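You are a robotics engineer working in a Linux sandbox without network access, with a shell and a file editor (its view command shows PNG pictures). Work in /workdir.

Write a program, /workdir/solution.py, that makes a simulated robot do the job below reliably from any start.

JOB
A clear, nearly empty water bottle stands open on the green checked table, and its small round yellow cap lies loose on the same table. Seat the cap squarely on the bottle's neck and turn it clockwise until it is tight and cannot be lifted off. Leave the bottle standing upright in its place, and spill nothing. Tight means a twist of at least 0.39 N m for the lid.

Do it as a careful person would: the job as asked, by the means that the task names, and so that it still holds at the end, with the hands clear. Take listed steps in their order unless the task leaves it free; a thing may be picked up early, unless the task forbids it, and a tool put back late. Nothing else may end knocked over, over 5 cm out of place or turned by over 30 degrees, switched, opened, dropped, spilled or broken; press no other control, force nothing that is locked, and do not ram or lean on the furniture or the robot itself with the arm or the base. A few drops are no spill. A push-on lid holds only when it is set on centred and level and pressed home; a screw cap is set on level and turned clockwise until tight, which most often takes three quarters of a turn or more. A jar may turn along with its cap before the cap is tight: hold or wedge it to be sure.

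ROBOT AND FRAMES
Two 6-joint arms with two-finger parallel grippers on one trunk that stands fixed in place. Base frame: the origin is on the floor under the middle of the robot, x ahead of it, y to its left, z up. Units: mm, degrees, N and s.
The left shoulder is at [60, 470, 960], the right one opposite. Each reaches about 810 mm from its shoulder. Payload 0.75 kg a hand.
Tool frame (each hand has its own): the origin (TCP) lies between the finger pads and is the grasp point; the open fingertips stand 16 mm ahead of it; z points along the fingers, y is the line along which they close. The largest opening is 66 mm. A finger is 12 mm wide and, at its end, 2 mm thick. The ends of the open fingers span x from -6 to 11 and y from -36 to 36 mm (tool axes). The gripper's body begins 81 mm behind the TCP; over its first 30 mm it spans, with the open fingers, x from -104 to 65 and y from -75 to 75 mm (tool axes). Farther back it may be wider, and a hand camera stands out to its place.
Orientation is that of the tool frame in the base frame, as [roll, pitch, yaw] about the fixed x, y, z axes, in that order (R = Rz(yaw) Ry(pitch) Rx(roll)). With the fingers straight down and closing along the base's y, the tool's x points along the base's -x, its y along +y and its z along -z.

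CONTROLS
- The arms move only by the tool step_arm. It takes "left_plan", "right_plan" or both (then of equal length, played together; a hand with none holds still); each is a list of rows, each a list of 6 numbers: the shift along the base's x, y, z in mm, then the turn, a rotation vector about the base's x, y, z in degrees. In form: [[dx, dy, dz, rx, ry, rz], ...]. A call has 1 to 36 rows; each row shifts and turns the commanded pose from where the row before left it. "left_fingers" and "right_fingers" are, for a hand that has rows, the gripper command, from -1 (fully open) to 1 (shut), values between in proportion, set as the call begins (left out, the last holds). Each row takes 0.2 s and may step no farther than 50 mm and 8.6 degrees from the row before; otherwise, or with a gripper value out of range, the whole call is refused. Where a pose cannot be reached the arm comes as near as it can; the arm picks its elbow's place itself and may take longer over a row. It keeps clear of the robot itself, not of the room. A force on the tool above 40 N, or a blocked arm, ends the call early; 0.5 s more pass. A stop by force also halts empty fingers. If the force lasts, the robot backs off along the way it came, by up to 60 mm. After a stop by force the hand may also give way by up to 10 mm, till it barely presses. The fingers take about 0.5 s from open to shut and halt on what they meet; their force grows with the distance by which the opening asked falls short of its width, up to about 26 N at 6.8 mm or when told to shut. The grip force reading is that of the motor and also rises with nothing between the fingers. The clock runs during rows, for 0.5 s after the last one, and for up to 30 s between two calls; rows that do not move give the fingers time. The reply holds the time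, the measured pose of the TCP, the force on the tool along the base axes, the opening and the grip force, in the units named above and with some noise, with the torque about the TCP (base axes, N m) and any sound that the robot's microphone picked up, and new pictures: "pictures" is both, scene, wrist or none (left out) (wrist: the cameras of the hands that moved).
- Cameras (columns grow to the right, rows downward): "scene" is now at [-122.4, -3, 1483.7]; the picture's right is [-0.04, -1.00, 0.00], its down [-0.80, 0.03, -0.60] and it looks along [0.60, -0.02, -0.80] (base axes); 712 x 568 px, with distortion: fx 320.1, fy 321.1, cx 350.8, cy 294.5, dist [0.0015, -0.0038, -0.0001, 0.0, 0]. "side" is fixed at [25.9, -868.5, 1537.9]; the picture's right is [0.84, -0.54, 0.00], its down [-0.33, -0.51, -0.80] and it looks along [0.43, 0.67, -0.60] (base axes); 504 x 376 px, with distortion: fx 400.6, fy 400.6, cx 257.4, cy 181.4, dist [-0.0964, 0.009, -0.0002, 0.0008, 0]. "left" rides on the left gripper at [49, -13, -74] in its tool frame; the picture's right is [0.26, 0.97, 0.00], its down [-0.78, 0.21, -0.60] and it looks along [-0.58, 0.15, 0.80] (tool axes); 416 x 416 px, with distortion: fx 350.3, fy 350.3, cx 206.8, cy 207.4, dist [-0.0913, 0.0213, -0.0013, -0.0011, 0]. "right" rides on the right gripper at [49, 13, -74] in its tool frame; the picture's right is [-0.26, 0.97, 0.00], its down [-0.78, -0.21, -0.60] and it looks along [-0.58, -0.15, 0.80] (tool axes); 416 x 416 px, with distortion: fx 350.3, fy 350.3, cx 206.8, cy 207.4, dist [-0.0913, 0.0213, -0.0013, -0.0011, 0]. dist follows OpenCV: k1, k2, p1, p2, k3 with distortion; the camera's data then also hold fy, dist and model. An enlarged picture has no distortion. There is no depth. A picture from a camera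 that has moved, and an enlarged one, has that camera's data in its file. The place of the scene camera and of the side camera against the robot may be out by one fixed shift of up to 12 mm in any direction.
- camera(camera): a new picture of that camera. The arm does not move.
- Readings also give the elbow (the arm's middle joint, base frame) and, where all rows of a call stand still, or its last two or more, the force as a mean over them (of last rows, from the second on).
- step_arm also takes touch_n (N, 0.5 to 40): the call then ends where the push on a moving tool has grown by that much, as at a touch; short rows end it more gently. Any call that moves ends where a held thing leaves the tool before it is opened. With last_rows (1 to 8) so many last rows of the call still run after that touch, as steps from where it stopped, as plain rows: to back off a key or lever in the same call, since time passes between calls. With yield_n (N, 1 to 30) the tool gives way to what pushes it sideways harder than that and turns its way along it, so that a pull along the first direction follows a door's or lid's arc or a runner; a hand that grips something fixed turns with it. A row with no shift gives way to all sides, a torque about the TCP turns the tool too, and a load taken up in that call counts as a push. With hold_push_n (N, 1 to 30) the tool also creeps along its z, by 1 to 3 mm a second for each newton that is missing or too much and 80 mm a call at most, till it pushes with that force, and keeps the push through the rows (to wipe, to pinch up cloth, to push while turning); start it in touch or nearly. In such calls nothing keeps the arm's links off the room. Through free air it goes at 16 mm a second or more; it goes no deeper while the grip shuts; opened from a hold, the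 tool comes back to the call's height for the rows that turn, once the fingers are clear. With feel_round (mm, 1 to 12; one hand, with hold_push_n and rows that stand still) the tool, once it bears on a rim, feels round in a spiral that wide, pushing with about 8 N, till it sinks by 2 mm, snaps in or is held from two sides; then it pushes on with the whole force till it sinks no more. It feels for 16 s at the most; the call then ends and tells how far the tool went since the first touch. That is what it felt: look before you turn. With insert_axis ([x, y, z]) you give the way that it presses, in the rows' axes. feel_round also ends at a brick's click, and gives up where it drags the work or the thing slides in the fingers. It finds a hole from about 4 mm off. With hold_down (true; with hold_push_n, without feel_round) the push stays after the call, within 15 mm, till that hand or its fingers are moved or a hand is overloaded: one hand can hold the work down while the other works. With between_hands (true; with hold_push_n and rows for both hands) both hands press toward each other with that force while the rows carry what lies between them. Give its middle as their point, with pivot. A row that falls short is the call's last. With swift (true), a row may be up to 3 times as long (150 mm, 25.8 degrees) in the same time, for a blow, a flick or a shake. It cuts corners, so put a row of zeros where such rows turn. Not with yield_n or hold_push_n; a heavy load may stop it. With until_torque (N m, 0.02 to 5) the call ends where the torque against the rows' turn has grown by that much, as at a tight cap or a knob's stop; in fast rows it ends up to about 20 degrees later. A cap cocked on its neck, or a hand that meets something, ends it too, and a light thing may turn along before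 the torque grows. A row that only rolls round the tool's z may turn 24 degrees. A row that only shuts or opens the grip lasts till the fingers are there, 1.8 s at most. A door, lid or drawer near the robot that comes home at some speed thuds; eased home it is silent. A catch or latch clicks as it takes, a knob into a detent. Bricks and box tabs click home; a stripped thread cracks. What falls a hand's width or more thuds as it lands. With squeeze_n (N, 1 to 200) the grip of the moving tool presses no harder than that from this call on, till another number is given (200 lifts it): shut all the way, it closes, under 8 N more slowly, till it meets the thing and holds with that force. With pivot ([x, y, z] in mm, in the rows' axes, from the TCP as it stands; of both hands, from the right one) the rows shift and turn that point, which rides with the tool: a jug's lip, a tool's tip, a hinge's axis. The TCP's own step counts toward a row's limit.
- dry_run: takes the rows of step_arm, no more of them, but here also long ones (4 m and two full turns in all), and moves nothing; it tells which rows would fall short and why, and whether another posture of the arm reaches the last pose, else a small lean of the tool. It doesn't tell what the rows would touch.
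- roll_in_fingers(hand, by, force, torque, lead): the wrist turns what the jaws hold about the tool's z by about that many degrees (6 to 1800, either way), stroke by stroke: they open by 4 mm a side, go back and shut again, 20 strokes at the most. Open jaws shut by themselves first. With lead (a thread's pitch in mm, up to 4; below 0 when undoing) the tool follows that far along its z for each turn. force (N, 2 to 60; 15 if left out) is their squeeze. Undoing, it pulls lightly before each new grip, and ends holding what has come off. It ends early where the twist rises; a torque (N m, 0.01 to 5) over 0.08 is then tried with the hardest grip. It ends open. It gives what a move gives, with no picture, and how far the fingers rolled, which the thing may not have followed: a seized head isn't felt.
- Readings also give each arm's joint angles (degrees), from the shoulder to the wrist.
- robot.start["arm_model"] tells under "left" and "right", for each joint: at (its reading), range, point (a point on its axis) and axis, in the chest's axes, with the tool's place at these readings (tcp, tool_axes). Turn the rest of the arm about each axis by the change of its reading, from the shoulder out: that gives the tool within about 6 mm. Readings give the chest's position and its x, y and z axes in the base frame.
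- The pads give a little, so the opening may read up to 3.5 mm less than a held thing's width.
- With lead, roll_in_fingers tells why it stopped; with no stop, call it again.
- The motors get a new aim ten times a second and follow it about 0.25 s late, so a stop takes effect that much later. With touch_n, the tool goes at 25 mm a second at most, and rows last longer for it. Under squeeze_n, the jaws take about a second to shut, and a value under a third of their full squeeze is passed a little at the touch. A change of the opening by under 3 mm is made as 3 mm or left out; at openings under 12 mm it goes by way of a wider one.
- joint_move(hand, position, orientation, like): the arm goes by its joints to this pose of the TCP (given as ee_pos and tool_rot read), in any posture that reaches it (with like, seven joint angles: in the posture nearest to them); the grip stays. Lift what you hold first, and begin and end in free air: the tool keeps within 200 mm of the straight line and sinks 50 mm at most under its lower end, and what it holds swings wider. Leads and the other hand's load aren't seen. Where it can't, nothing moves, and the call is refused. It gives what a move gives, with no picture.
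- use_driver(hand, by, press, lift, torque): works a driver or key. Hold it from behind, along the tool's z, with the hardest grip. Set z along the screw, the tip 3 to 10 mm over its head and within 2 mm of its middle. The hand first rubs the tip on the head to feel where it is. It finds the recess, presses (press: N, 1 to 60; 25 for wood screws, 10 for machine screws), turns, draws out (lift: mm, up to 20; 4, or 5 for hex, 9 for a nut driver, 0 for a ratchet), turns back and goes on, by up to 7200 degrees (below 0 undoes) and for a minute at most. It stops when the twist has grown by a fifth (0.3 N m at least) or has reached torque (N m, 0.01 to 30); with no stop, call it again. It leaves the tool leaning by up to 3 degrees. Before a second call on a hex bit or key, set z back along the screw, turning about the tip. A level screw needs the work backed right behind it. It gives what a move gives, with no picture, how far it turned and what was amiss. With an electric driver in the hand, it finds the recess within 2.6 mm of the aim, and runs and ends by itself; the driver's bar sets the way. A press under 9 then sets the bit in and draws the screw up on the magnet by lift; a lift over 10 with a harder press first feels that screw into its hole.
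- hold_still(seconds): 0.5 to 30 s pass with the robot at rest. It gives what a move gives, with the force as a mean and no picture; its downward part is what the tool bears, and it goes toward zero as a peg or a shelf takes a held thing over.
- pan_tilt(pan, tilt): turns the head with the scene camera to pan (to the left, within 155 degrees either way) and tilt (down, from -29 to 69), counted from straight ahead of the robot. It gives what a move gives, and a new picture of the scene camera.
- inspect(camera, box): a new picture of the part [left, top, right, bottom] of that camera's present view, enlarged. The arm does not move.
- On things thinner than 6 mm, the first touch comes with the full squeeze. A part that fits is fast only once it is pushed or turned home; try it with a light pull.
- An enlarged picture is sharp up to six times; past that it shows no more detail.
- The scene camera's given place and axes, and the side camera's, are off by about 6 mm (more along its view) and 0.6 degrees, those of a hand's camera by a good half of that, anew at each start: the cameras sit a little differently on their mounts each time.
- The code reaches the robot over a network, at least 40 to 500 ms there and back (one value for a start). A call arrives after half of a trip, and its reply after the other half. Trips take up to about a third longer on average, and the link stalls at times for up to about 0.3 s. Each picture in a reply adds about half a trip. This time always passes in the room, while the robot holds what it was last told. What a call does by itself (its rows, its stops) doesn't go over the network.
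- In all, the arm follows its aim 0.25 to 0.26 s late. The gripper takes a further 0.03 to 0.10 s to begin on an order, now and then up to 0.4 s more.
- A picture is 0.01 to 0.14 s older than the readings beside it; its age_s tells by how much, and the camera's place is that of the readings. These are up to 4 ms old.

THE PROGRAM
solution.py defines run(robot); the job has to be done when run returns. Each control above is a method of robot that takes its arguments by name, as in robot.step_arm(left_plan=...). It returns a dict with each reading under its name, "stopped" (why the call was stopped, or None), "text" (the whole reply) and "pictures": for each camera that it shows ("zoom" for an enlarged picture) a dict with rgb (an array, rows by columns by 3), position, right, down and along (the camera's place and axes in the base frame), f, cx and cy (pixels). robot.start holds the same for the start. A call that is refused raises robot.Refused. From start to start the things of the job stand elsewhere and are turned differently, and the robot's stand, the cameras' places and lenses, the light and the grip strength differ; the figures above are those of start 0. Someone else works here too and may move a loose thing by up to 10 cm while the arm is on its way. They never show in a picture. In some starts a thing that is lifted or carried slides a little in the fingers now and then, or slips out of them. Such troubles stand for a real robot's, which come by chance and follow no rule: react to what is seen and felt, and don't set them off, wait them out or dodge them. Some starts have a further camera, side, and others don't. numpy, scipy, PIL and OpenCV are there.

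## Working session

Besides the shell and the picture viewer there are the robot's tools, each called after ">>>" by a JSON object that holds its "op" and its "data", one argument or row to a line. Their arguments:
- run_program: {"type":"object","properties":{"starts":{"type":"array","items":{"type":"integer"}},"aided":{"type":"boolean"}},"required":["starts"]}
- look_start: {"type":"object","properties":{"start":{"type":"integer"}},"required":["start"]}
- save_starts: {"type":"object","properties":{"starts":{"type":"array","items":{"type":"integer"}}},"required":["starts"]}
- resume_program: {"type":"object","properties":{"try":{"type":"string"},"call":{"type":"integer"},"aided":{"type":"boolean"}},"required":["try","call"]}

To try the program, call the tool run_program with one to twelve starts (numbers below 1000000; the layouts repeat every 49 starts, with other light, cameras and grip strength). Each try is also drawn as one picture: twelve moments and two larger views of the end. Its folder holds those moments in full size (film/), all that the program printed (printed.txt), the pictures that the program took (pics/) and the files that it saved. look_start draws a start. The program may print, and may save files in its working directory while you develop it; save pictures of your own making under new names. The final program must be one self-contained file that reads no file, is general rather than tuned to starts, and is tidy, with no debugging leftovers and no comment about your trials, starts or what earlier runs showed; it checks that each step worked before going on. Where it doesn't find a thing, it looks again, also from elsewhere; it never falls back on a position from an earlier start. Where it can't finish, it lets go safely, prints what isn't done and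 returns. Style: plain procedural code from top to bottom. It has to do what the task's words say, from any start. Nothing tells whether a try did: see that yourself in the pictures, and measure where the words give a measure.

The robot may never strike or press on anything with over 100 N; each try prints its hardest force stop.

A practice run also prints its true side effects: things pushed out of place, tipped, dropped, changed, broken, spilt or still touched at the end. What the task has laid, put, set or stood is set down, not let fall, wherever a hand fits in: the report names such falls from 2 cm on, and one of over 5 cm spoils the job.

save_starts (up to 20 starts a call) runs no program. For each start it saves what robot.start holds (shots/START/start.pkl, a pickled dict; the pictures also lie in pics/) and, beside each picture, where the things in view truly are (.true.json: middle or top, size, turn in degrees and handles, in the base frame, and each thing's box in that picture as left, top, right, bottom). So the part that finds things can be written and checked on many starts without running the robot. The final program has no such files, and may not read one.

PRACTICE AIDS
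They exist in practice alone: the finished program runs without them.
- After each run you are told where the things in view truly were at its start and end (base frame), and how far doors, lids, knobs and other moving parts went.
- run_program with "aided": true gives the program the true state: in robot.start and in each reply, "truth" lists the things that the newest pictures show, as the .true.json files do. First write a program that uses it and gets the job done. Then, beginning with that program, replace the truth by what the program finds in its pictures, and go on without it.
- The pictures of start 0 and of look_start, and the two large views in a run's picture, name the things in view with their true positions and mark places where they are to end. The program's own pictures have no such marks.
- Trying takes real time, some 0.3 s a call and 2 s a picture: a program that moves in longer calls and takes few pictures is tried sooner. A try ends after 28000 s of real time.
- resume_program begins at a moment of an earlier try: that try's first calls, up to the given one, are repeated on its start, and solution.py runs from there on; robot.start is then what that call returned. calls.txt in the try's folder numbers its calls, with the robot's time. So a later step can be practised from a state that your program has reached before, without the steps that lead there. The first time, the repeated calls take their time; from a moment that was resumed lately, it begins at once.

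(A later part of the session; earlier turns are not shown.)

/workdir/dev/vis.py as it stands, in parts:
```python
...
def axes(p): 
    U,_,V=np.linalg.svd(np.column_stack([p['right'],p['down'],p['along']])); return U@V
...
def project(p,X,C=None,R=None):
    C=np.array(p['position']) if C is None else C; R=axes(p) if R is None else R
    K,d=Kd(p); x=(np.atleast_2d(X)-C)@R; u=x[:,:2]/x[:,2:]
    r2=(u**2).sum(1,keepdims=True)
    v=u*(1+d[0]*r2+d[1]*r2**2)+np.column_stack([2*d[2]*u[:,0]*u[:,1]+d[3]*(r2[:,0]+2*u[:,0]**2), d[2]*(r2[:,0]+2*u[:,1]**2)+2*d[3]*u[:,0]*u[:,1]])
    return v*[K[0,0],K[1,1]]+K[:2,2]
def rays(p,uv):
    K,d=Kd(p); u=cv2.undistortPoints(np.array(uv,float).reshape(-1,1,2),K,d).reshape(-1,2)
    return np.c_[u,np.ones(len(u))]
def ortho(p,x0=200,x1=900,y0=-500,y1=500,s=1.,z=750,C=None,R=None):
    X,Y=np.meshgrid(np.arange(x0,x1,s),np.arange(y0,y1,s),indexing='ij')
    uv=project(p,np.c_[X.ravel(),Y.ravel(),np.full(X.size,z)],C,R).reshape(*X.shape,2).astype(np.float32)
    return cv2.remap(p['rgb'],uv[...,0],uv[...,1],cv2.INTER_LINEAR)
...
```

>>> {"op": "run_program", "data": {
  "starts": [6,9],
  "aided": true
}}

```text
start 6: the program ran to its end; ended at 63 s after 31 calls; force stops 0; side effects: none; picture: runs/007_start6/film.png
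truly, at the start (base frame, mm): water bottle middle [395.0, -116.0, 856.0], turned -16.0 degrees; lid middle [450.0, 100.0, 756.0], turned -90.0 degrees
truly, at the end (base frame, mm): water bottle middle [395.0, -116.0, 856.0], turned -16.0 degrees; lid middle [450.0, 100.0, 756.0], turned -90.0 degrees; full paper roll middle [668.0, 133.0, 778.0], turned 60.0 degrees; packing tape roll middle [644.0, 371.0, 776.0], turned -34.0 degrees; tape dispenser middle [677.0, 354.0, 783.0], turned -34.0 degrees; dispenser roller middle [709.0, 312.0, 780.0], turned to 0.0 degrees (shut 0.0, open 360.0); printer feed button middle [698.0, 13.0, 796.0], slid to -0.0 (shut 0.0, open 2.0); ballpoint pen middle [604.0, -98.0, 755.0], turned -73.0 degrees; printer test button middle [701.0, -5.0, 796.0], slid to -0.0 (shut 0.0, open 2.0); lid release button middle [745.0, 50.0, 798.0], slid to -0.0 (shut 0.0, open 3.0); printer power button middle [705.0, -24.0, 796.0], slid to -0.0 (shut 0.0, open 2.0); packing tape roll middle [627.0, 502.0, 776.0], turned -38.0 degrees; tape dispenser middle [659.0, 483.0, 783.0], turned -38.0 degrees; label printer middle [743.0, 2.0, 775.0], turned -80.0 degrees; paper end middle [746.0, 2.0, 790.0], its own corners [[747.0, 30.0, 764.0], [756.0, -25.0, 764.0], [763.0, -24.0, 808.0], [754.0, 31.0, 808.0]], 40% lying open; printer lid middle [770.0, 7.0, 801.0], turned to 0.3 degrees (shut 0.0, open 112.0)
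truly, parts that move: dispenser roller turns from 0 (shut) to 360 (open) degrees: 0 at the start, 0 to 0 on the way, 0 at the end; printer feed button slides from 0 (shut) to 2 (open) mm: -0 at the start, -0 to -0 on the way, -0 at the end; printer test button slides from 0 (shut) to 2 (open) mm: -0 at the start, -0 to -0 on the way, -0 at the end; lid release button slides from 0 (shut) to 3 (open) mm: -0 at the start, -0 to -0 on the way, -0 at the end; printer power button slides from 0 (shut) to 2 (open) mm: -0 at the start, -0 to -0 on the way, -0 at the end; dispenser roller turns from 0 (shut) to 360 (open) degrees: 0 at the start, 0 to 0 on the way, 0 at the end; dispenser roller turns from 0 (shut) to 360 (open) degrees: 0 at the start, 0 to 0 on the way, 0 at the end; printer lid turns from 0 (shut) to 112 (open) degrees: 0.3 at the start, 0.3 to 0.3 on the way, 0.3 at the end
44  1.26 -0.48  0.41  0.56 -0.71] F [15.1, -10.9, 2.7] 
[0,0,0]   33.8 dp [-2.2  2.9  3.8] dq [-0.3  -0.99  0.71  0.4  -0.02 -0.55] F [-12.9, 10.7, -5.6] 
[18,24,0]  35.4 dp [-2.7  1.7  4.2] dq [-0.17 -0.92  0.52  0.42  0.11 -0.42] F [-11.1, 7.4, -3.4] 
[0,0,0]   37.0 dp [-0.6  4.1  4. ] dq [-0.56 -0.89  0.53  0.4   0.06 -0.9 ] F [-7.1, 7.1, -2.9] 
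[-18,-24,0]  38.6 dp [-1.2  4.8  3.4] dq [-0.54 -1.12  0.97  0.38 -0.19 -0.88] F [-10.4, 10.8, -4.5] 
[0,0,0]   40.3 dp [-1.9  1.   3.7] dq [-0.13 -0.71  0.32  0.4   0.08 -0.37] F [-3.2, 1.8, 0.1] 
still     44.1 dp [-1.7  1.2  3.4] dq [-0.19 -0.64  0.28  0.46  0.13 -0.44] F [-3.8, 2.5, 0.4] 
still     47.9 dp [-1.6  1.4  3.2] dq [-0.22 -0.65  0.33  0.46  0.09 -0.47] F [-2.7, 1.7, 0.3] 
low       50.7 dp [-0.2  2.6  8.7] dq [-0.39 -1.64  0.89  0.39  0.01 -0.63] F [3.0, -0.2, 5.2] 
touch     54.1 dp [-0.3  3.  26.2] dq [-0.43 -4.14  1.38  0.43  2.01 -0.53] F [5.2, -4.3, 3.1] stopped in row 13 (left hand): the force on the tool changed by as much as was asked; the commanded pose now lies on the row's line, as far along as the tool got
clock: 54.1
left_ee_pos: [399.7, 203.0, 766.2]
left_tool_rot: [-179.3, 0.4, -179.8]
left_force: [5.2, -4.3, 3.1]
left_moment: [0.27, 0.25, 0.12]
left_opening: 66.1
left_grasp_force: 0.1
left_joint angles: [38.0, 33.7, 0.0, 100.9, 0.5, 44.7, 37.8]
left_elbow: [230.0, 337.0, 1177.0]
right_ee_pos: [419.5, -422.0, 1103.0]
right_tool_rot: [179.2, -0.4, 180.0]
right_force: [0.8, 0.0, 1.0]
right_moment: [-0.08, 0.0, 0.0]
right_opening: 66.1
right_grasp_force: 0.0
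right_joint angles: [7.2, 1.5, 0.0, 80.0, 0.8, 98.9, 7.3]
right_elbow: [127.0, -462.0, 1257.9]
left joints allow a turn about the tool's z of: [210.0, -130.0]
chest position: [-0.1, 0.0, 959.9]
chest axes: [[1.0, 0.0, 0.0001], [0.0, 1.0, 0.0], [-0.0001, 0.0, 1.0]]
head pan, tilt: [12.6, 55.0]
stopped in row 13 (left hand): the force on the tool changed by as much as was asked; the commanded pose now lies on the row's line, as far along as the tool got
still     55.5 dp [-0.4  3.  26.3] dq [-0.42 -4.16  1.41  0.43  2.01 -0.53] F [5.6, -4.0, 2.6] 
still     56.9 dp [-0.4  3.  26.3] dq [-0.42 -4.16  1.4   0.43  2.01 -0.63] F [5.2, -3.1, 1.8] 
up        59.9 dp [ -4.8   3.2 -11.1] dq [ 0.05  1.37  0.22  0.02  0.05 -0.07] F [0.1, -0.2, -9.1] 
up        61.5 dp [ -4.8   2.4 -11.5] dq [ 0.11  1.4   0.24  0.1   0.08 -0.06] F [-1.0, 0.2, -10.1] 
down      63.2 dp [ 3.4 -3.1  7.8] dq [ 0.04 -0.66 -0.69  0.03  0.57  0.02] F [2.0, -3.4, 6.6]

start 9: the program ran to its end; ended at 54 s after 31 calls; force stops 0; side effects: none; picture: runs/007_start9/film.png
truly, at the start (base frame, mm): water bottle middle [417.0, -95.0, 856.0], turned 122.0 degrees; lid middle [450.0, 100.0, 756.0], turned -90.0 degrees; pen button middle [537.0, -117.0, 755.0], slid to -0.0 (shut 0.0, open 5.0); ballpoint pen middle [604.0, -98.0, 755.0], turned -73.0 degrees
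truly, at the end (base frame, mm): water bottle middle [417.0, -95.0, 856.0], turned 122.0 degrees; lid middle [450.0, 100.0, 756.0], turned -90.0 degrees; full paper roll middle [668.0, 133.0, 778.0], turned 60.0 degrees; packing tape roll middle [644.0, 371.0, 776.0], turned -34.0 degrees; tape dispenser middle [677.0, 354.0, 783.0], turned -34.0 degrees; dispenser roller middle [709.0, 312.0, 780.0], turned to 0.0 degrees (shut 0.0, open 360.0); printer feed button middle [698.0, 13.0, 796.0], slid to -0.0 (shut 0.0, open 2.0); ballpoint pen middle [604.0, -98.0, 755.0], turned -73.0 degrees; printer test button middle [701.0, -5.0, 796.0], slid to -0.0 (shut 0.0, open 2.0); dispenser roller middle [688.0, 439.0, 780.0], turned to 0.0 degrees (shut 0.0, open 360.0); packing tape roll middle [627.0, 502.0, 776.0], turned -38.0 degrees; lid release button middle [745.0, 50.0, 798.0], slid to -0.0 (shut 0.0, open 3.0); printer power button middle [705.0, -24.0, 796.0], slid to -0.0 (shut 0.0, open 2.0); tape dispenser middle [659.0, 483.0, 783.0], turned -38.0 degrees; label printer middle [743.0, 2.0, 775.0], turned -80.0 degrees; paper end middle [746.0, 2.0, 790.0], its own corners [[747.0, 30.0, 764.0], [756.0, -25.0, 764.0], [763.0, -24.0, 808.0], [754.0, 31.0, 808.0]], 40% lying open
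truly, parts that move: pen button slides from 0 (shut) to 5 (open) mm: -0 at the start, -0 to -0 on the way, -0 at the end; dispenser roller turns from 0 (shut) to 360 (open) degrees: 0 at the start, 0 to 0 on the way, 0 at the end; printer feed button slides from 0 (shut) to 2 (open) mm: -0 at the start, -0 to -0 on the way, -0 at the end; printer test button slides from 0 (shut) to 2 (open) mm: -0 at the start, -0 to -0 on the way, -0 at the end; lid release button slides from 0 (shut) to 3 (open) mm: -0 at the start, -0 to -0 on the way, -0 at the end; dispenser roller turns from 0 (shut) to 360 (open) degrees: 0 at the start, 0 to 0 on the way, 0 at the end; printer power button slides from 0 (shut) to 2 (open) mm: -0 at the start, -0 to -0 on the way, -0 at the end; dispenser roller turns from 0 (shut) to 360 (open) degrees: 0 at the start, 0 to 0 on the way, 0 at the end
q [-0.16  1.39 -0.73  0.28  0.64 -0.01] F [14.0, -9.7, 3.9] 
[0,0,0]   28.5 dp [-1.8  1.3  0.9] dq [-0.12 -0.53  0.6   0.3  -0.18 -0.06] F [-13.2, 10.6, -6.2] 
[18,24,0]  29.8 dp [-4.1 -1.1  1.3] dq [ 0.19 -0.66  0.7   0.53 -0.17  0.23] F [-10.5, 6.5, -2.2] 
[0,0,0]   31.2 dp [-1.   1.8  1.1] dq [-0.34 -0.51  0.52  0.52 -0.17 -0.4 ] F [-1.4, 1.5, 2.2] 
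[-18,-24,0]  32.5 dp [-2.7  1.6  1.1] dq [-0.15 -0.76  0.9   0.51 -0.33 -0.21] F [-3.8, 5.4, 0.4] 
[0,0,0]   33.9 dp [-3.3 -1.7  1. ] dq [ 0.21 -0.43  0.43  0.52 -0.16  0.15] F [2.3, -2.0, 3.9] 
still     37.5 dp [-3.3 -1.4  0.5] dq [ 0.18 -0.46  0.57  0.52 -0.27  0.22] F [1.9, -2.2, 3.5] 
still     41.0 dp [-3.4 -1.   0. ] dq [ 0.15 -0.51  0.74  0.52 -0.39  0.18] F [0.2, -0.5, 2.4] 
low       43.6 dp [-2.3  1.1  6.6] dq [-0.14 -1.57  1.27  0.58 -0.57 -0.5 ] F [2.4, -3.5, 5.6] 
touch     46.6 dp [-0.7  1.  26.4] dq [-0.3  -4.13  1.31  0.78  1.89 -1.25] F [-1.9, 2.2, -0.6] stopped in row 12 (left hand): the force on the tool changed by as much as was asked; the commanded pose now lies on the row's line, as far along as the tool got
clock: 46.6
left_ee_pos: [399.3, 201.0, 766.4]
left_tool_rot: [-179.0, 0.4, 179.6]
left_force: [-1.9, 2.2, -0.6]
left_moment: [-0.23, -0.36, -0.08]
left_opening: 65.8
left_grasp_force: 0.2
left_joint angles: [38.1, 33.7, 0.0, 100.9, 0.8, 44.5, 37.1]
left_elbow: [230.0, 336.9, 1177.2]
right_ee_pos: [418.7, -419.5, 1101.9]
right_tool_rot: [179.4, -0.2, 179.9]
right_force: [0.6, 0.8, 0.2]
right_moment: [-0.1, -0.07, -0.04]
right_opening: 66.1
right_grasp_force: 0.1
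right_joint angles: [7.6, 1.2, 0.0, 80.5, 0.7, 98.4, 7.7]
right_elbow: [125.0, -461.0, 1259.0]
left joints allow a turn about the tool's z of: [210.0, -130.0]
chest position: [0.1, 0.0, 959.9]
chest axes: [[1.0, 0.0, 0.0], [0.0, 1.0, 0.0], [0.0, 0.0, 1.0]]
head pan, tilt: [15.4, 49.6]
stopped in row 12 (left hand): the force on the tool changed by as much as was asked; the commanded pose now lies on the row's line, as far along as the tool got
still     47.8 dp [-0.8  1.  26.5] dq [-0.33 -4.18  1.38  0.89  1.81 -1.36] F [-2.0, 0.6, -0.6] 
still     48.9 dp [-0.8  1.  26.5] dq [-0.33 -4.18  1.38  0.89  1.81 -1.36] F [-2.0, 0.2, 0.1] 
up        51.5 dp [ -4.8   3.9 -12.7] dq [-0.01  1.57  0.23 -0.02 -0.02 -0.  ] F [-2.4, 1.8, -9.7] 
up        52.8 dp [ -2.9   2.  -13.5] dq [-0.    1.89 -0.16  0.08 -0.    0.04] F [-1.7, 1.7, -9.0] 
down      54.2 dp [ 4.  -3.1  5.9] dq [-0.01 -0.36 -0.77  0.03  0.35  0.17] F [3.6, -1.2, 5.2]
```

```bash
cd /workdir; head -23 runs/007_start6/printed.txt | cut -c1-130; echo; head -23 runs/007_start9/printed.txt | cut -c1-130
```

```text
away       3.7 dp [-3.3 -1.7  3.1] dq [-0.62 -0.33 -0.2   0.77  0.93 -0.6 ] F [-15.4, -1.1, -9.3] 
go         6.6 dp [-0.3  1.  -2.2] dq [-0.24  0.3  -0.02  0.35  0.33 -0.48] F [9.9, -9.1, 4.9] 
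still      9.4 dp [-0.5  1.4 -2.5] dq [-0.23  0.27  0.08  0.28  0.32 -0.46] F [8.3, -7.6, 3.3] 
still     12.2 dp [-0.6  1.5 -2.5] dq [-0.26  0.3   0.05  0.34  0.41 -0.5 ] F [7.2, -5.8, 2.6] 
[0,0,40]  14.1 dp [-0.5  1.2 -7.7] dq [-0.24  0.67  0.51  0.34  0.08 -0.54] F [-2.7, 1.2, -7.4] 
[0,0,0]   15.9 dp [-0.4  1.5 -1.1] dq [-0.28  0.2  -0.08  0.35  0.49 -0.52] F [8.1, -6.7, 3.7] 
[0,0,-20]  17.5 dp [-0.4  1.9  3.5] dq [-0.33 -0.42 -0.06  0.36  0.45 -0.49] F [6.9, -5.8, 4.8] 
[0,0,-40]  19.1 dp [-0.8  2.4  7.9] dq [-0.35 -1.18  0.2   0.38  0.31 -0.54] F [-0.4, 0.8, 4.6] 
[0,0,-35]  20.8 dp [-2.1  3.5  2.9] dq [-0.34 -1.01  0.92  0.32 -0.16 -0.51] F [-8.1, 6.3, -3.0] 
[0,0,-30]  22.4 dp [-2.8  3.7  0.2] dq [-0.31 -0.69  0.98  0.33 -0.04 -0.47] F [-10.6, 7.3, -6.5] 
[0,0,-25]  24.0 dp [-2.1  3.2 -1. ] dq [-0.31 -0.49  0.91  0.33 -0.17 -0.48] F [-10.3, 8.3, -5.4] 
[0,0,-20]  25.6 dp [-2.6  3.6 -2.7] dq [-0.32 -0.31  0.99  0.36 -0.06 -0.59] F [-7.5, 5.1, -5.7] 
[0,0,0]   27.3 dp [-1.5  2.5 -5.8] dq [-0.31  0.27  0.72  0.38 -0.02 -0.56] F [-5.3, 4.7, -7.0] 
[24,-18,0]  28.9 dp [-2.1  2.2  2.8] dq [-0.25 -0.85  0.77  0.46 -0.15 -0.58] F [-15.3, 12.3, -6.3] 
[0,0,0]   30.5 dp [ 0.4  0.9 -8.8] dq [-0.31  1.09  0.11  0.41  0.13 -0.57] F [14.1, -11.7, 2.4] 
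[-24,18,0]  32.1 dp [ 1.8  0.7 -6.4] dq [-0.44  1.26 -0.48  0.41  0.56 -0.71] F [15.1, -10.9, 2.7] 
[0,0,0]   33.8 dp [-2.2  2.9  3.8] dq [-0.3  -0.99  0.71  0.4  -0.02 -0.55] F [-12.9, 10.7, -5.6] 
[18,24,0]  35.4 dp [-2.7  1.7  4.2] dq [-0.17 -0.92  0.52  0.42  0.11 -0.42] F [-11.1, 7.4, -3.4] 
[0,0,0]   37.0 dp [-0.6  4.1  4. ] dq [-0.56 -0.89  0.53  0.4   0.06 -0.9 ] F [-7.1, 7.1, -2.9] 
[-18,-24,0]  38.6 dp [-1.2  4.8  3.4] dq [-0.54 -1.12  0.97  0.38 -0.19 -0.88] F [-10.4, 10.8, -4.5] 
[0,0,0]   40.3 dp [-1.9  1.   3.7] dq [-0.13 -0.71  0.32  0.4   0.08 -0.37] F [-3.2, 1.8, 0.1] 
still     44.1 dp [-1.7  1.2  3.4] dq [-0.19 -0.64  0.28  0.46  0.13 -0.44] F [-3.8, 2.5, 0.4] 
still     47.9 dp [-1.6  1.4  3.2] dq [-0.22 -0.65  0.33  0.46  0.09 -0.47] F [-2.7, 1.7, 0.3] 

away       3.0 dp [-2.5  0.4  2.9] dq [-0.2  -0.52  0.08  0.59  0.26 -0.12] F [-11.2, 0.1, -6.5] 
go         5.3 dp [-0.4  1.1  4.2] dq [-0.2  -0.51 -0.06  0.25  0.25 -0.02] F [-3.4, 0.5, 4.3] 
still      7.9 dp [-0.3  1.2  3.7] dq [-0.21 -0.4  -0.12  0.24  0.34 -0.03] F [-4.1, 1.6, 2.9] 
still     10.4 dp [0.  1.5 3.3] dq [-0.26 -0.39 -0.07  0.24  0.27  0.01] F [-2.7, 2.3, 1.8] 
[0,0,40]  12.0 dp [-0.1  1.9 -2.8] dq [-0.3  -0.04  0.6   0.25 -0.24 -0.1 ] F [-9.0, 7.2, -7.2] 
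[0,0,0]   13.5 dp [0.3 1.  3.8] dq [-0.27 -0.33 -0.25  0.31  0.33 -0.01] F [3.7, -3.3, 6.1] 
[0,0,-20]  14.9 dp [0.3 1.2 6.6] dq [-0.27 -0.63 -0.35  0.27  0.52 -0.02] F [2.5, -2.7, 6.6] 
[0,0,-40]  16.2 dp [0.2 1.4 7.1] dq [-0.29 -0.84 -0.14  0.29  0.38 -0.06] F [1.8, -1.4, 6.5] 
[0,0,-35]  17.6 dp [-0.8  2.   2.1] dq [-0.25 -0.57  0.43  0.24 -0.05 -0.  ] F [-8.6, 5.8, -3.5] 
[0,0,-30]  19.0 dp [-2.1  2.8 -1. ] dq [-0.23 -0.39  0.78  0.25 -0.07  0.01] F [-7.6, 6.7, -4.6] 
[0,0,-25]  20.3 dp [-1.8  2.3 -2.4] dq [-0.23 -0.19  0.75  0.32 -0.17  0.  ] F [-8.7, 7.5, -5.5] 
[0,0,-20]  21.7 dp [-1.5  2.2 -2.6] dq [-0.24 -0.04  0.57  0.3   0.01  0.  ] F [-8.8, 7.1, -6.3] 
[0,0,0]   23.1 dp [-1.2  2.1 -8.1] dq [-0.25  0.57  0.74  0.29 -0.13 -0.1 ] F [-4.6, 4.1, -7.3] 
[24,-18,0]  24.4 dp [-1.6  0.9  0.4] dq [-0.09 -0.47  0.65  0.3  -0.29 -0.01] F [-15.0, 13.4, -6.1] 
[0,0,0]   25.8 dp [  1.1  -1.2 -10.4] dq [-0.12  1.63 -0.39  0.33  0.28  0.04] F [16.9, -13.1, 5.0] 
[-24,18,0]  27.1 dp [ 1.5 -1.  -6.1] dq [-0.16  1.39 -0.73  0.28  0.64 -0.01] F [14.0, -9.7, 3.9] 
[0,0,0]   28.5 dp [-1.8  1.3  0.9] dq [-0.12 -0.53  0.6   0.3  -0.18 -0.06] F [-13.2, 10.6, -6.2] 
[18,24,0]  29.8 dp [-4.1 -1.1  1.3] dq [ 0.19 -0.66  0.7   0.53 -0.17  0.23] F [-10.5, 6.5, -2.2] 
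[0,0,0]   31.2 dp [-1.   1.8  1.1] dq [-0.34 -0.51  0.52  0.52 -0.17 -0.4 ] F [-1.4, 1.5, 2.2] 
[-18,-24,0]  32.5 dp [-2.7  1.6  1.1] dq [-0.15 -0.76  0.9   0.51 -0.33 -0.21] F [-3.8, 5.4, 0.4] 
[0,0,0]   33.9 dp [-3.3 -1.7  1. ] dq [ 0.21 -0.43  0.43  0.52 -0.16  0.15] F [2.3, -2.0, 3.9] 
still     37.5 dp [-3.3 -1.4  0.5] dq [ 0.18 -0.46  0.57  0.52 -0.27  0.22] F [1.9, -2.2, 3.5] 
still     41.0 dp [-3.4 -1.   0. ] dq [ 0.15 -0.51  0.74  0.52 -0.39  0.18] F [0.2, -0.5, 2.4] 
```

```bash
cd /workdir; cat > /tmp/t4.py <<'E'
exec(open('dev/vis.py').read())
import os
out=[]
for h in ('left','right'):
    ims=[]; 
    for i in sorted(int(d) for d in os.listdir('shots')):
        s=pickle.load(open(f'shots/{i}/start.pkl','rb')); p=s['pictures'][h]
        im=p['rgb'].astype(np.float32); ims.append(im/np.percentile(im,95))
    m=np.clip(np.mean(ims,0)*330,0,255).astype(np.uint8)
    m=cv2.resize(m,None,fx=2,fy=2)
    tcp=np.array(s[h+'_ee_pos']); R=Rot.from_euler('xyz',s[h+'_tool_rot'],degrees=True).as_matrix()
    print(h,(p['position']-tcp)@R,'\n',R.T@axes(p))
    for X in [(x,y,z) for x in (-6,6) for y in (-33,33) for z in (16,)]+[(0,0,0),(0,0,16)]:
        uv=project(p,tcp+R@X)[0]; print(X,uv); cv2.circle(m,tuple(np.round(uv*2+.5).astype(int)),3,(255,0,0),-1)
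    out.append(m)
cv2.imwrite('my/a.png',np.hstack(out)[...,::-1])
E
python3 /tmp/t4.py
```

```text
left [ 49.01 -12.95 -72.99] 
 [[ 0.26 -0.78 -0.58]
 [ 0.97  0.21  0.15]
 [ 0.   -0.6   0.8 ]]
(-6, -33, 16) [ 91.96 156.83]
(-6, 33, 16) [303.55 204.27]
(6, -33, 16) [ 95.14 118.74]
(6, 33, 16) [319.98 172.8 ]
(0, 0, 0) [207.67 196.  ]
(0, 0, 16) [207.71 164.57]
right [ 48.36  15.03 -73.99] 
 [[-0.26 -0.78 -0.58]
 [ 0.97 -0.21 -0.16]
 [ 0.   -0.6   0.8 ]]
(-6, -33, 16) [105.69 202.04]
(-6, 33, 16) [315.15 154.74]
(6, -33, 16) [ 89.   170.69]
(6, 33, 16) [311.38 116.77]
(0, 0, 0) [199.24 193.34]
(0, 0, 16) [200.27 162.46]
```

View /workdir/my/a.png

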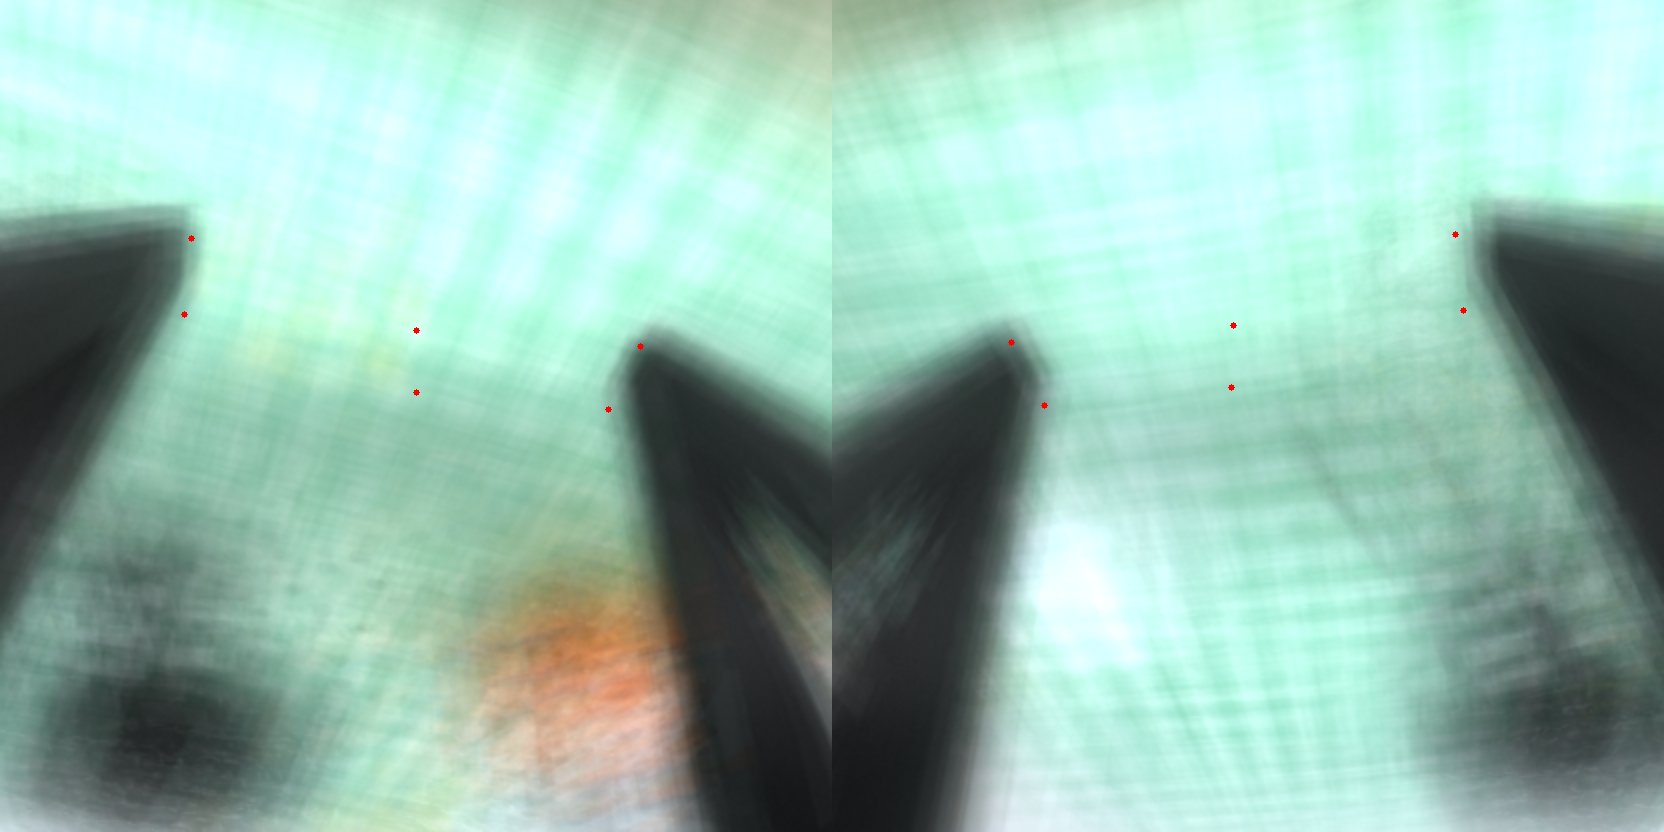

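```bash
cd /workdir; cat > /tmp/t5.py <<'E'
exec(open('dev/vis.py').read())
import os
def tips(p,tcp,R):
    rgb=p['rgb']; v=cv2.GaussianBlur(rgb.max(2).astype(np.float32),(0,0),0.8)
    out=[]
    for s in (-1,1):
        a,b,c=project(p,tcp+np.array([[7,33*s,16],[7+1,(33-1.0)*s,16+1],[4,40*s,0]])@R.T)
        x,y=np.round(a).astype(int); w=32
        patch=v[y-w:y+w,x-w:x+w]
        t=0.5*(np.percentile(patch,8)+np.percentile(patch,55))
        n,lab=cv2.connectedComponents((patch<t).astype(np.uint8))
        if n<2: return None
        m=lab==1+np.argmax(np.bincount(lab.ravel())[1:])
        pts=np.argwhere(m)[:,::-1]+[x-w,y-w]
        d=(b-a)/np.linalg.norm(b-a); sc=pts@d
        out.append(pts[sc>sc.max()-1.5].mean(0))
    return np.array(out)
for h in ('left','right'):
    A=[];G=[];ims=[]
    for i in sorted(int(d) for d in os.listdir('shots')):
        s=pickle.load(open(f'shots/{i}/start.pkl','rb')); p=s['pictures'][h]
        tcp=np.array(s[h+'_ee_pos']); R=Rot.from_euler('xyz',s[h+'_tool_rot'],degrees=True).as_matrix()
        T=tips(p,tcp,R); c=(p['position']-tcp)@R
        d=rays(p,T)@(R.T@axes(p)).T
        X=c+d*((16-c[2])/d[:,2])[:,None]
        A.append(X[:,:2].ravel()); G.append(c)
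        im=p['rgb'].copy()
        for t in T: cv2.circle(im,tuple(np.round(t).astype(int)),2,(255,0,0),-1)
        ims.append(im[70:230,50:370])
    A=np.array(A); print(h,np.mean(G,0),np.std(G,0),'\n',np.median(A,0),1.48*np.median(abs(A-np.median(A,0)),0)); print(A[:14])
cv2.imwrite('my/a.png',np.vstack([np.hstack(ims[k:k+5]) for k in range(0,20,5)])[...,::-1])
E
python3 /tmp/t5.py
```

```text
left [ 48.56 -12.89 -73.17] [0.46 0.28 0.57] 
 [  8.54 -33.4    8.25  33.11] [2.31 2.39 2.23 2.29]
[[ 10.1  -31.22   9.39  31.36]
 [  2.87 -36.28   2.44  34.89]
 [  8.34 -29.59   8.31  35.25]
 [  5.52 -31.95   4.76  26.86]
 [ 10.02 -34.15   9.71  35.8 ]
 [  8.72 -35.71   9.17  35.31]
 [  2.82 -30.91   2.92  37.35]
 [  9.32 -33.46   9.21  34.37]
 [ 13.66 -36.21   5.37  30.57]
 [ 12.44 -39.11  12.32  33.87]
 [  7.72 -31.07   7.16  32.48]
 [ 10.94 -31.77  10.32  33.34]
 [  8.43 -30.86   8.42  31.97]
 [  4.95 -31.19   4.21  34.61]]
right [ 48.62  12.94 -73.79] [1.18 1.29 0.26] 
 [  8.44 -32.65   8.66  34.01] [3.18 3.31 3.01 2.49]
[[  4.81 -28.46  10.31  35.86]
 [  9.31 -32.75   9.55  35.09]
 [ 11.73 -34.87  11.39  30.46]
 [  6.64 -27.81   6.89  33.57]
 [  6.72 -32.94   6.62  31.  ]
 [  9.16 -34.87   9.39  34.47]
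 [  9.59 -31.29   9.89  33.64]
 [  2.12 -32.65   1.94  36.04]
 [  6.2  -31.95   6.56  31.33]
 [ 10.19 -32.97  10.14  32.99]
 [  8.39 -34.14   8.66  34.46]
 [  9.79 -32.89  10.07  34.67]
 [ 12.56 -35.32  12.86  32.33]
 [  6.96 -36.32   6.75  35.19]]
```

View /workdir/my/a.png

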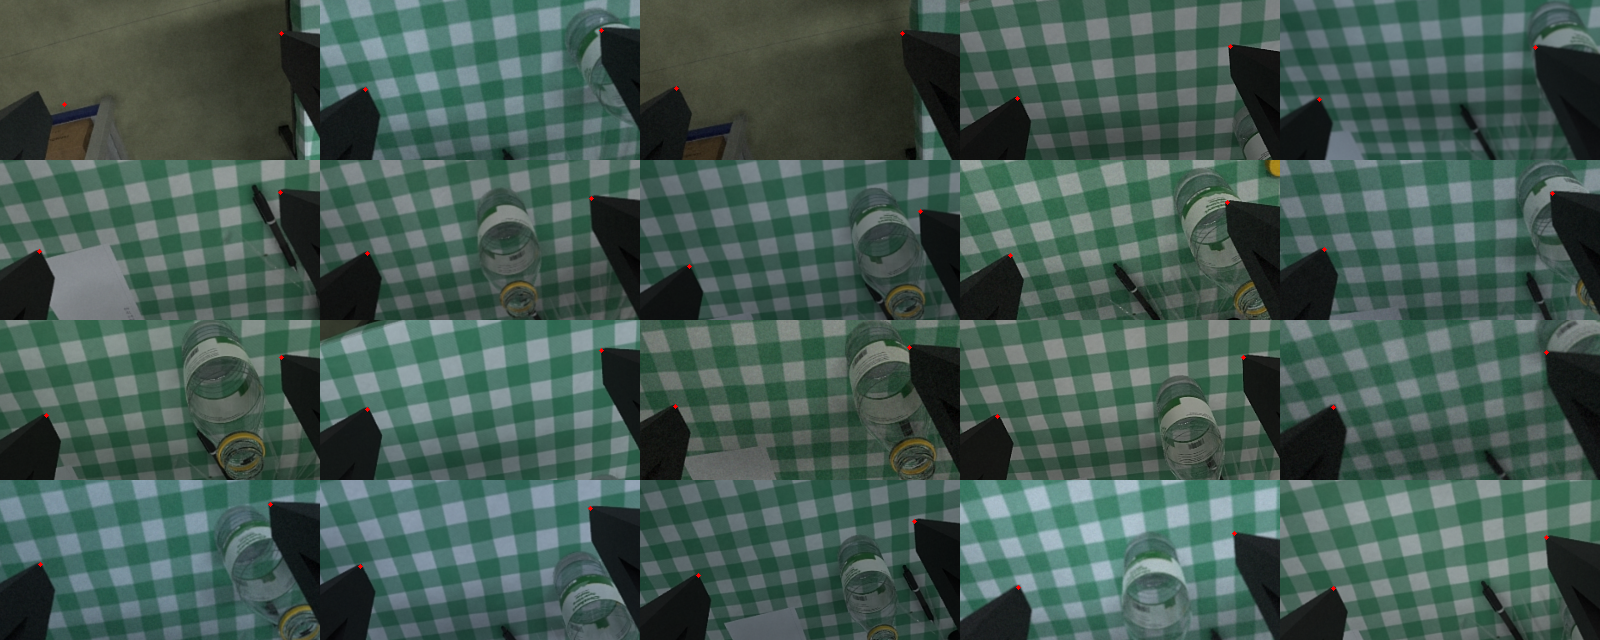

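```bash
cd /workdir; cat > /tmp/t6.py <<'E'
exec(open('dev/vis.py').read())
import os,json
rows=[]
for i in sorted(int(d) for d in os.listdir('shots')):
    s=pickle.load(open(f'shots/{i}/start.pkl','rb'))
    for cam in ('scene','left','right'):
        im=s['pictures'][cam]['rgb'].astype(float)+3
        for t in json.load(open(f'shots/{i}/pics/000_{cam}.true.json'))['things']:
            if t['name'] in('lid','water bottle','tape dispenser','packing tape roll') and 'box' in t:
                l,tp,r,b=t['box']; P=im[max(tp,0):b,max(l,0):r].reshape(-1,3)
                y=(P[:,0]-P[:,2])/(P[:,0]+P[:,2]); k=(y>0.35)&(P[:,0]>40)
                if k.sum()>25: rows.append((t['name'],np.median(P[k,0]),np.median(P[k,1]/P[k,0]),np.median(y[k])))
for n in set(r[0] for r in rows):
    A=np.array([r[1:] for r in rows if r[0]==n]); print(n,len(A)); print(np.percentile(A,[0,5,50,95,100],axis=0).T)
W=[]
for i in sorted(int(d) for d in os.listdir('shots')):
    s=pickle.load(open(f'shots/{i}/start.pkl','rb'))
    for cam in ('scene','left','right'):
        p=s['pictures'][cam]; o=ortho(p,380,600,-100,250,3.).reshape(-1,3).astype(float); o=o[o[:,1]>45]
        if len(o)>500:
            w=o[o[:,0]>np.percentile(o[:,0],88)]; w=np.median(w,0); W.append([w[1],w[0]/w[1],w[2]/w[1]])
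print(np.percentile(W,[0,5,50,95,100],axis=0).T)
E
python3 /tmp/t6.py
```

```text
water bottle 39
[[ 67.    84.   106.   131.4  147.  ]
 [  0.81   0.82   0.87   0.93   0.93]
 [  0.38   0.39   0.44   0.49   0.52]]
lid 121
[[ 57.   105.   141.   172.   193.  ]
 [  0.71   0.77   0.82   0.88   1.02]
 [  0.42   0.53   0.61   0.68   0.72]]
[[101.   121.   139.   165.   184.  ]
 [  0.83   0.86   0.91   0.99   1.07]
 [  0.89   0.92   1.     1.05   1.1 ]]
```

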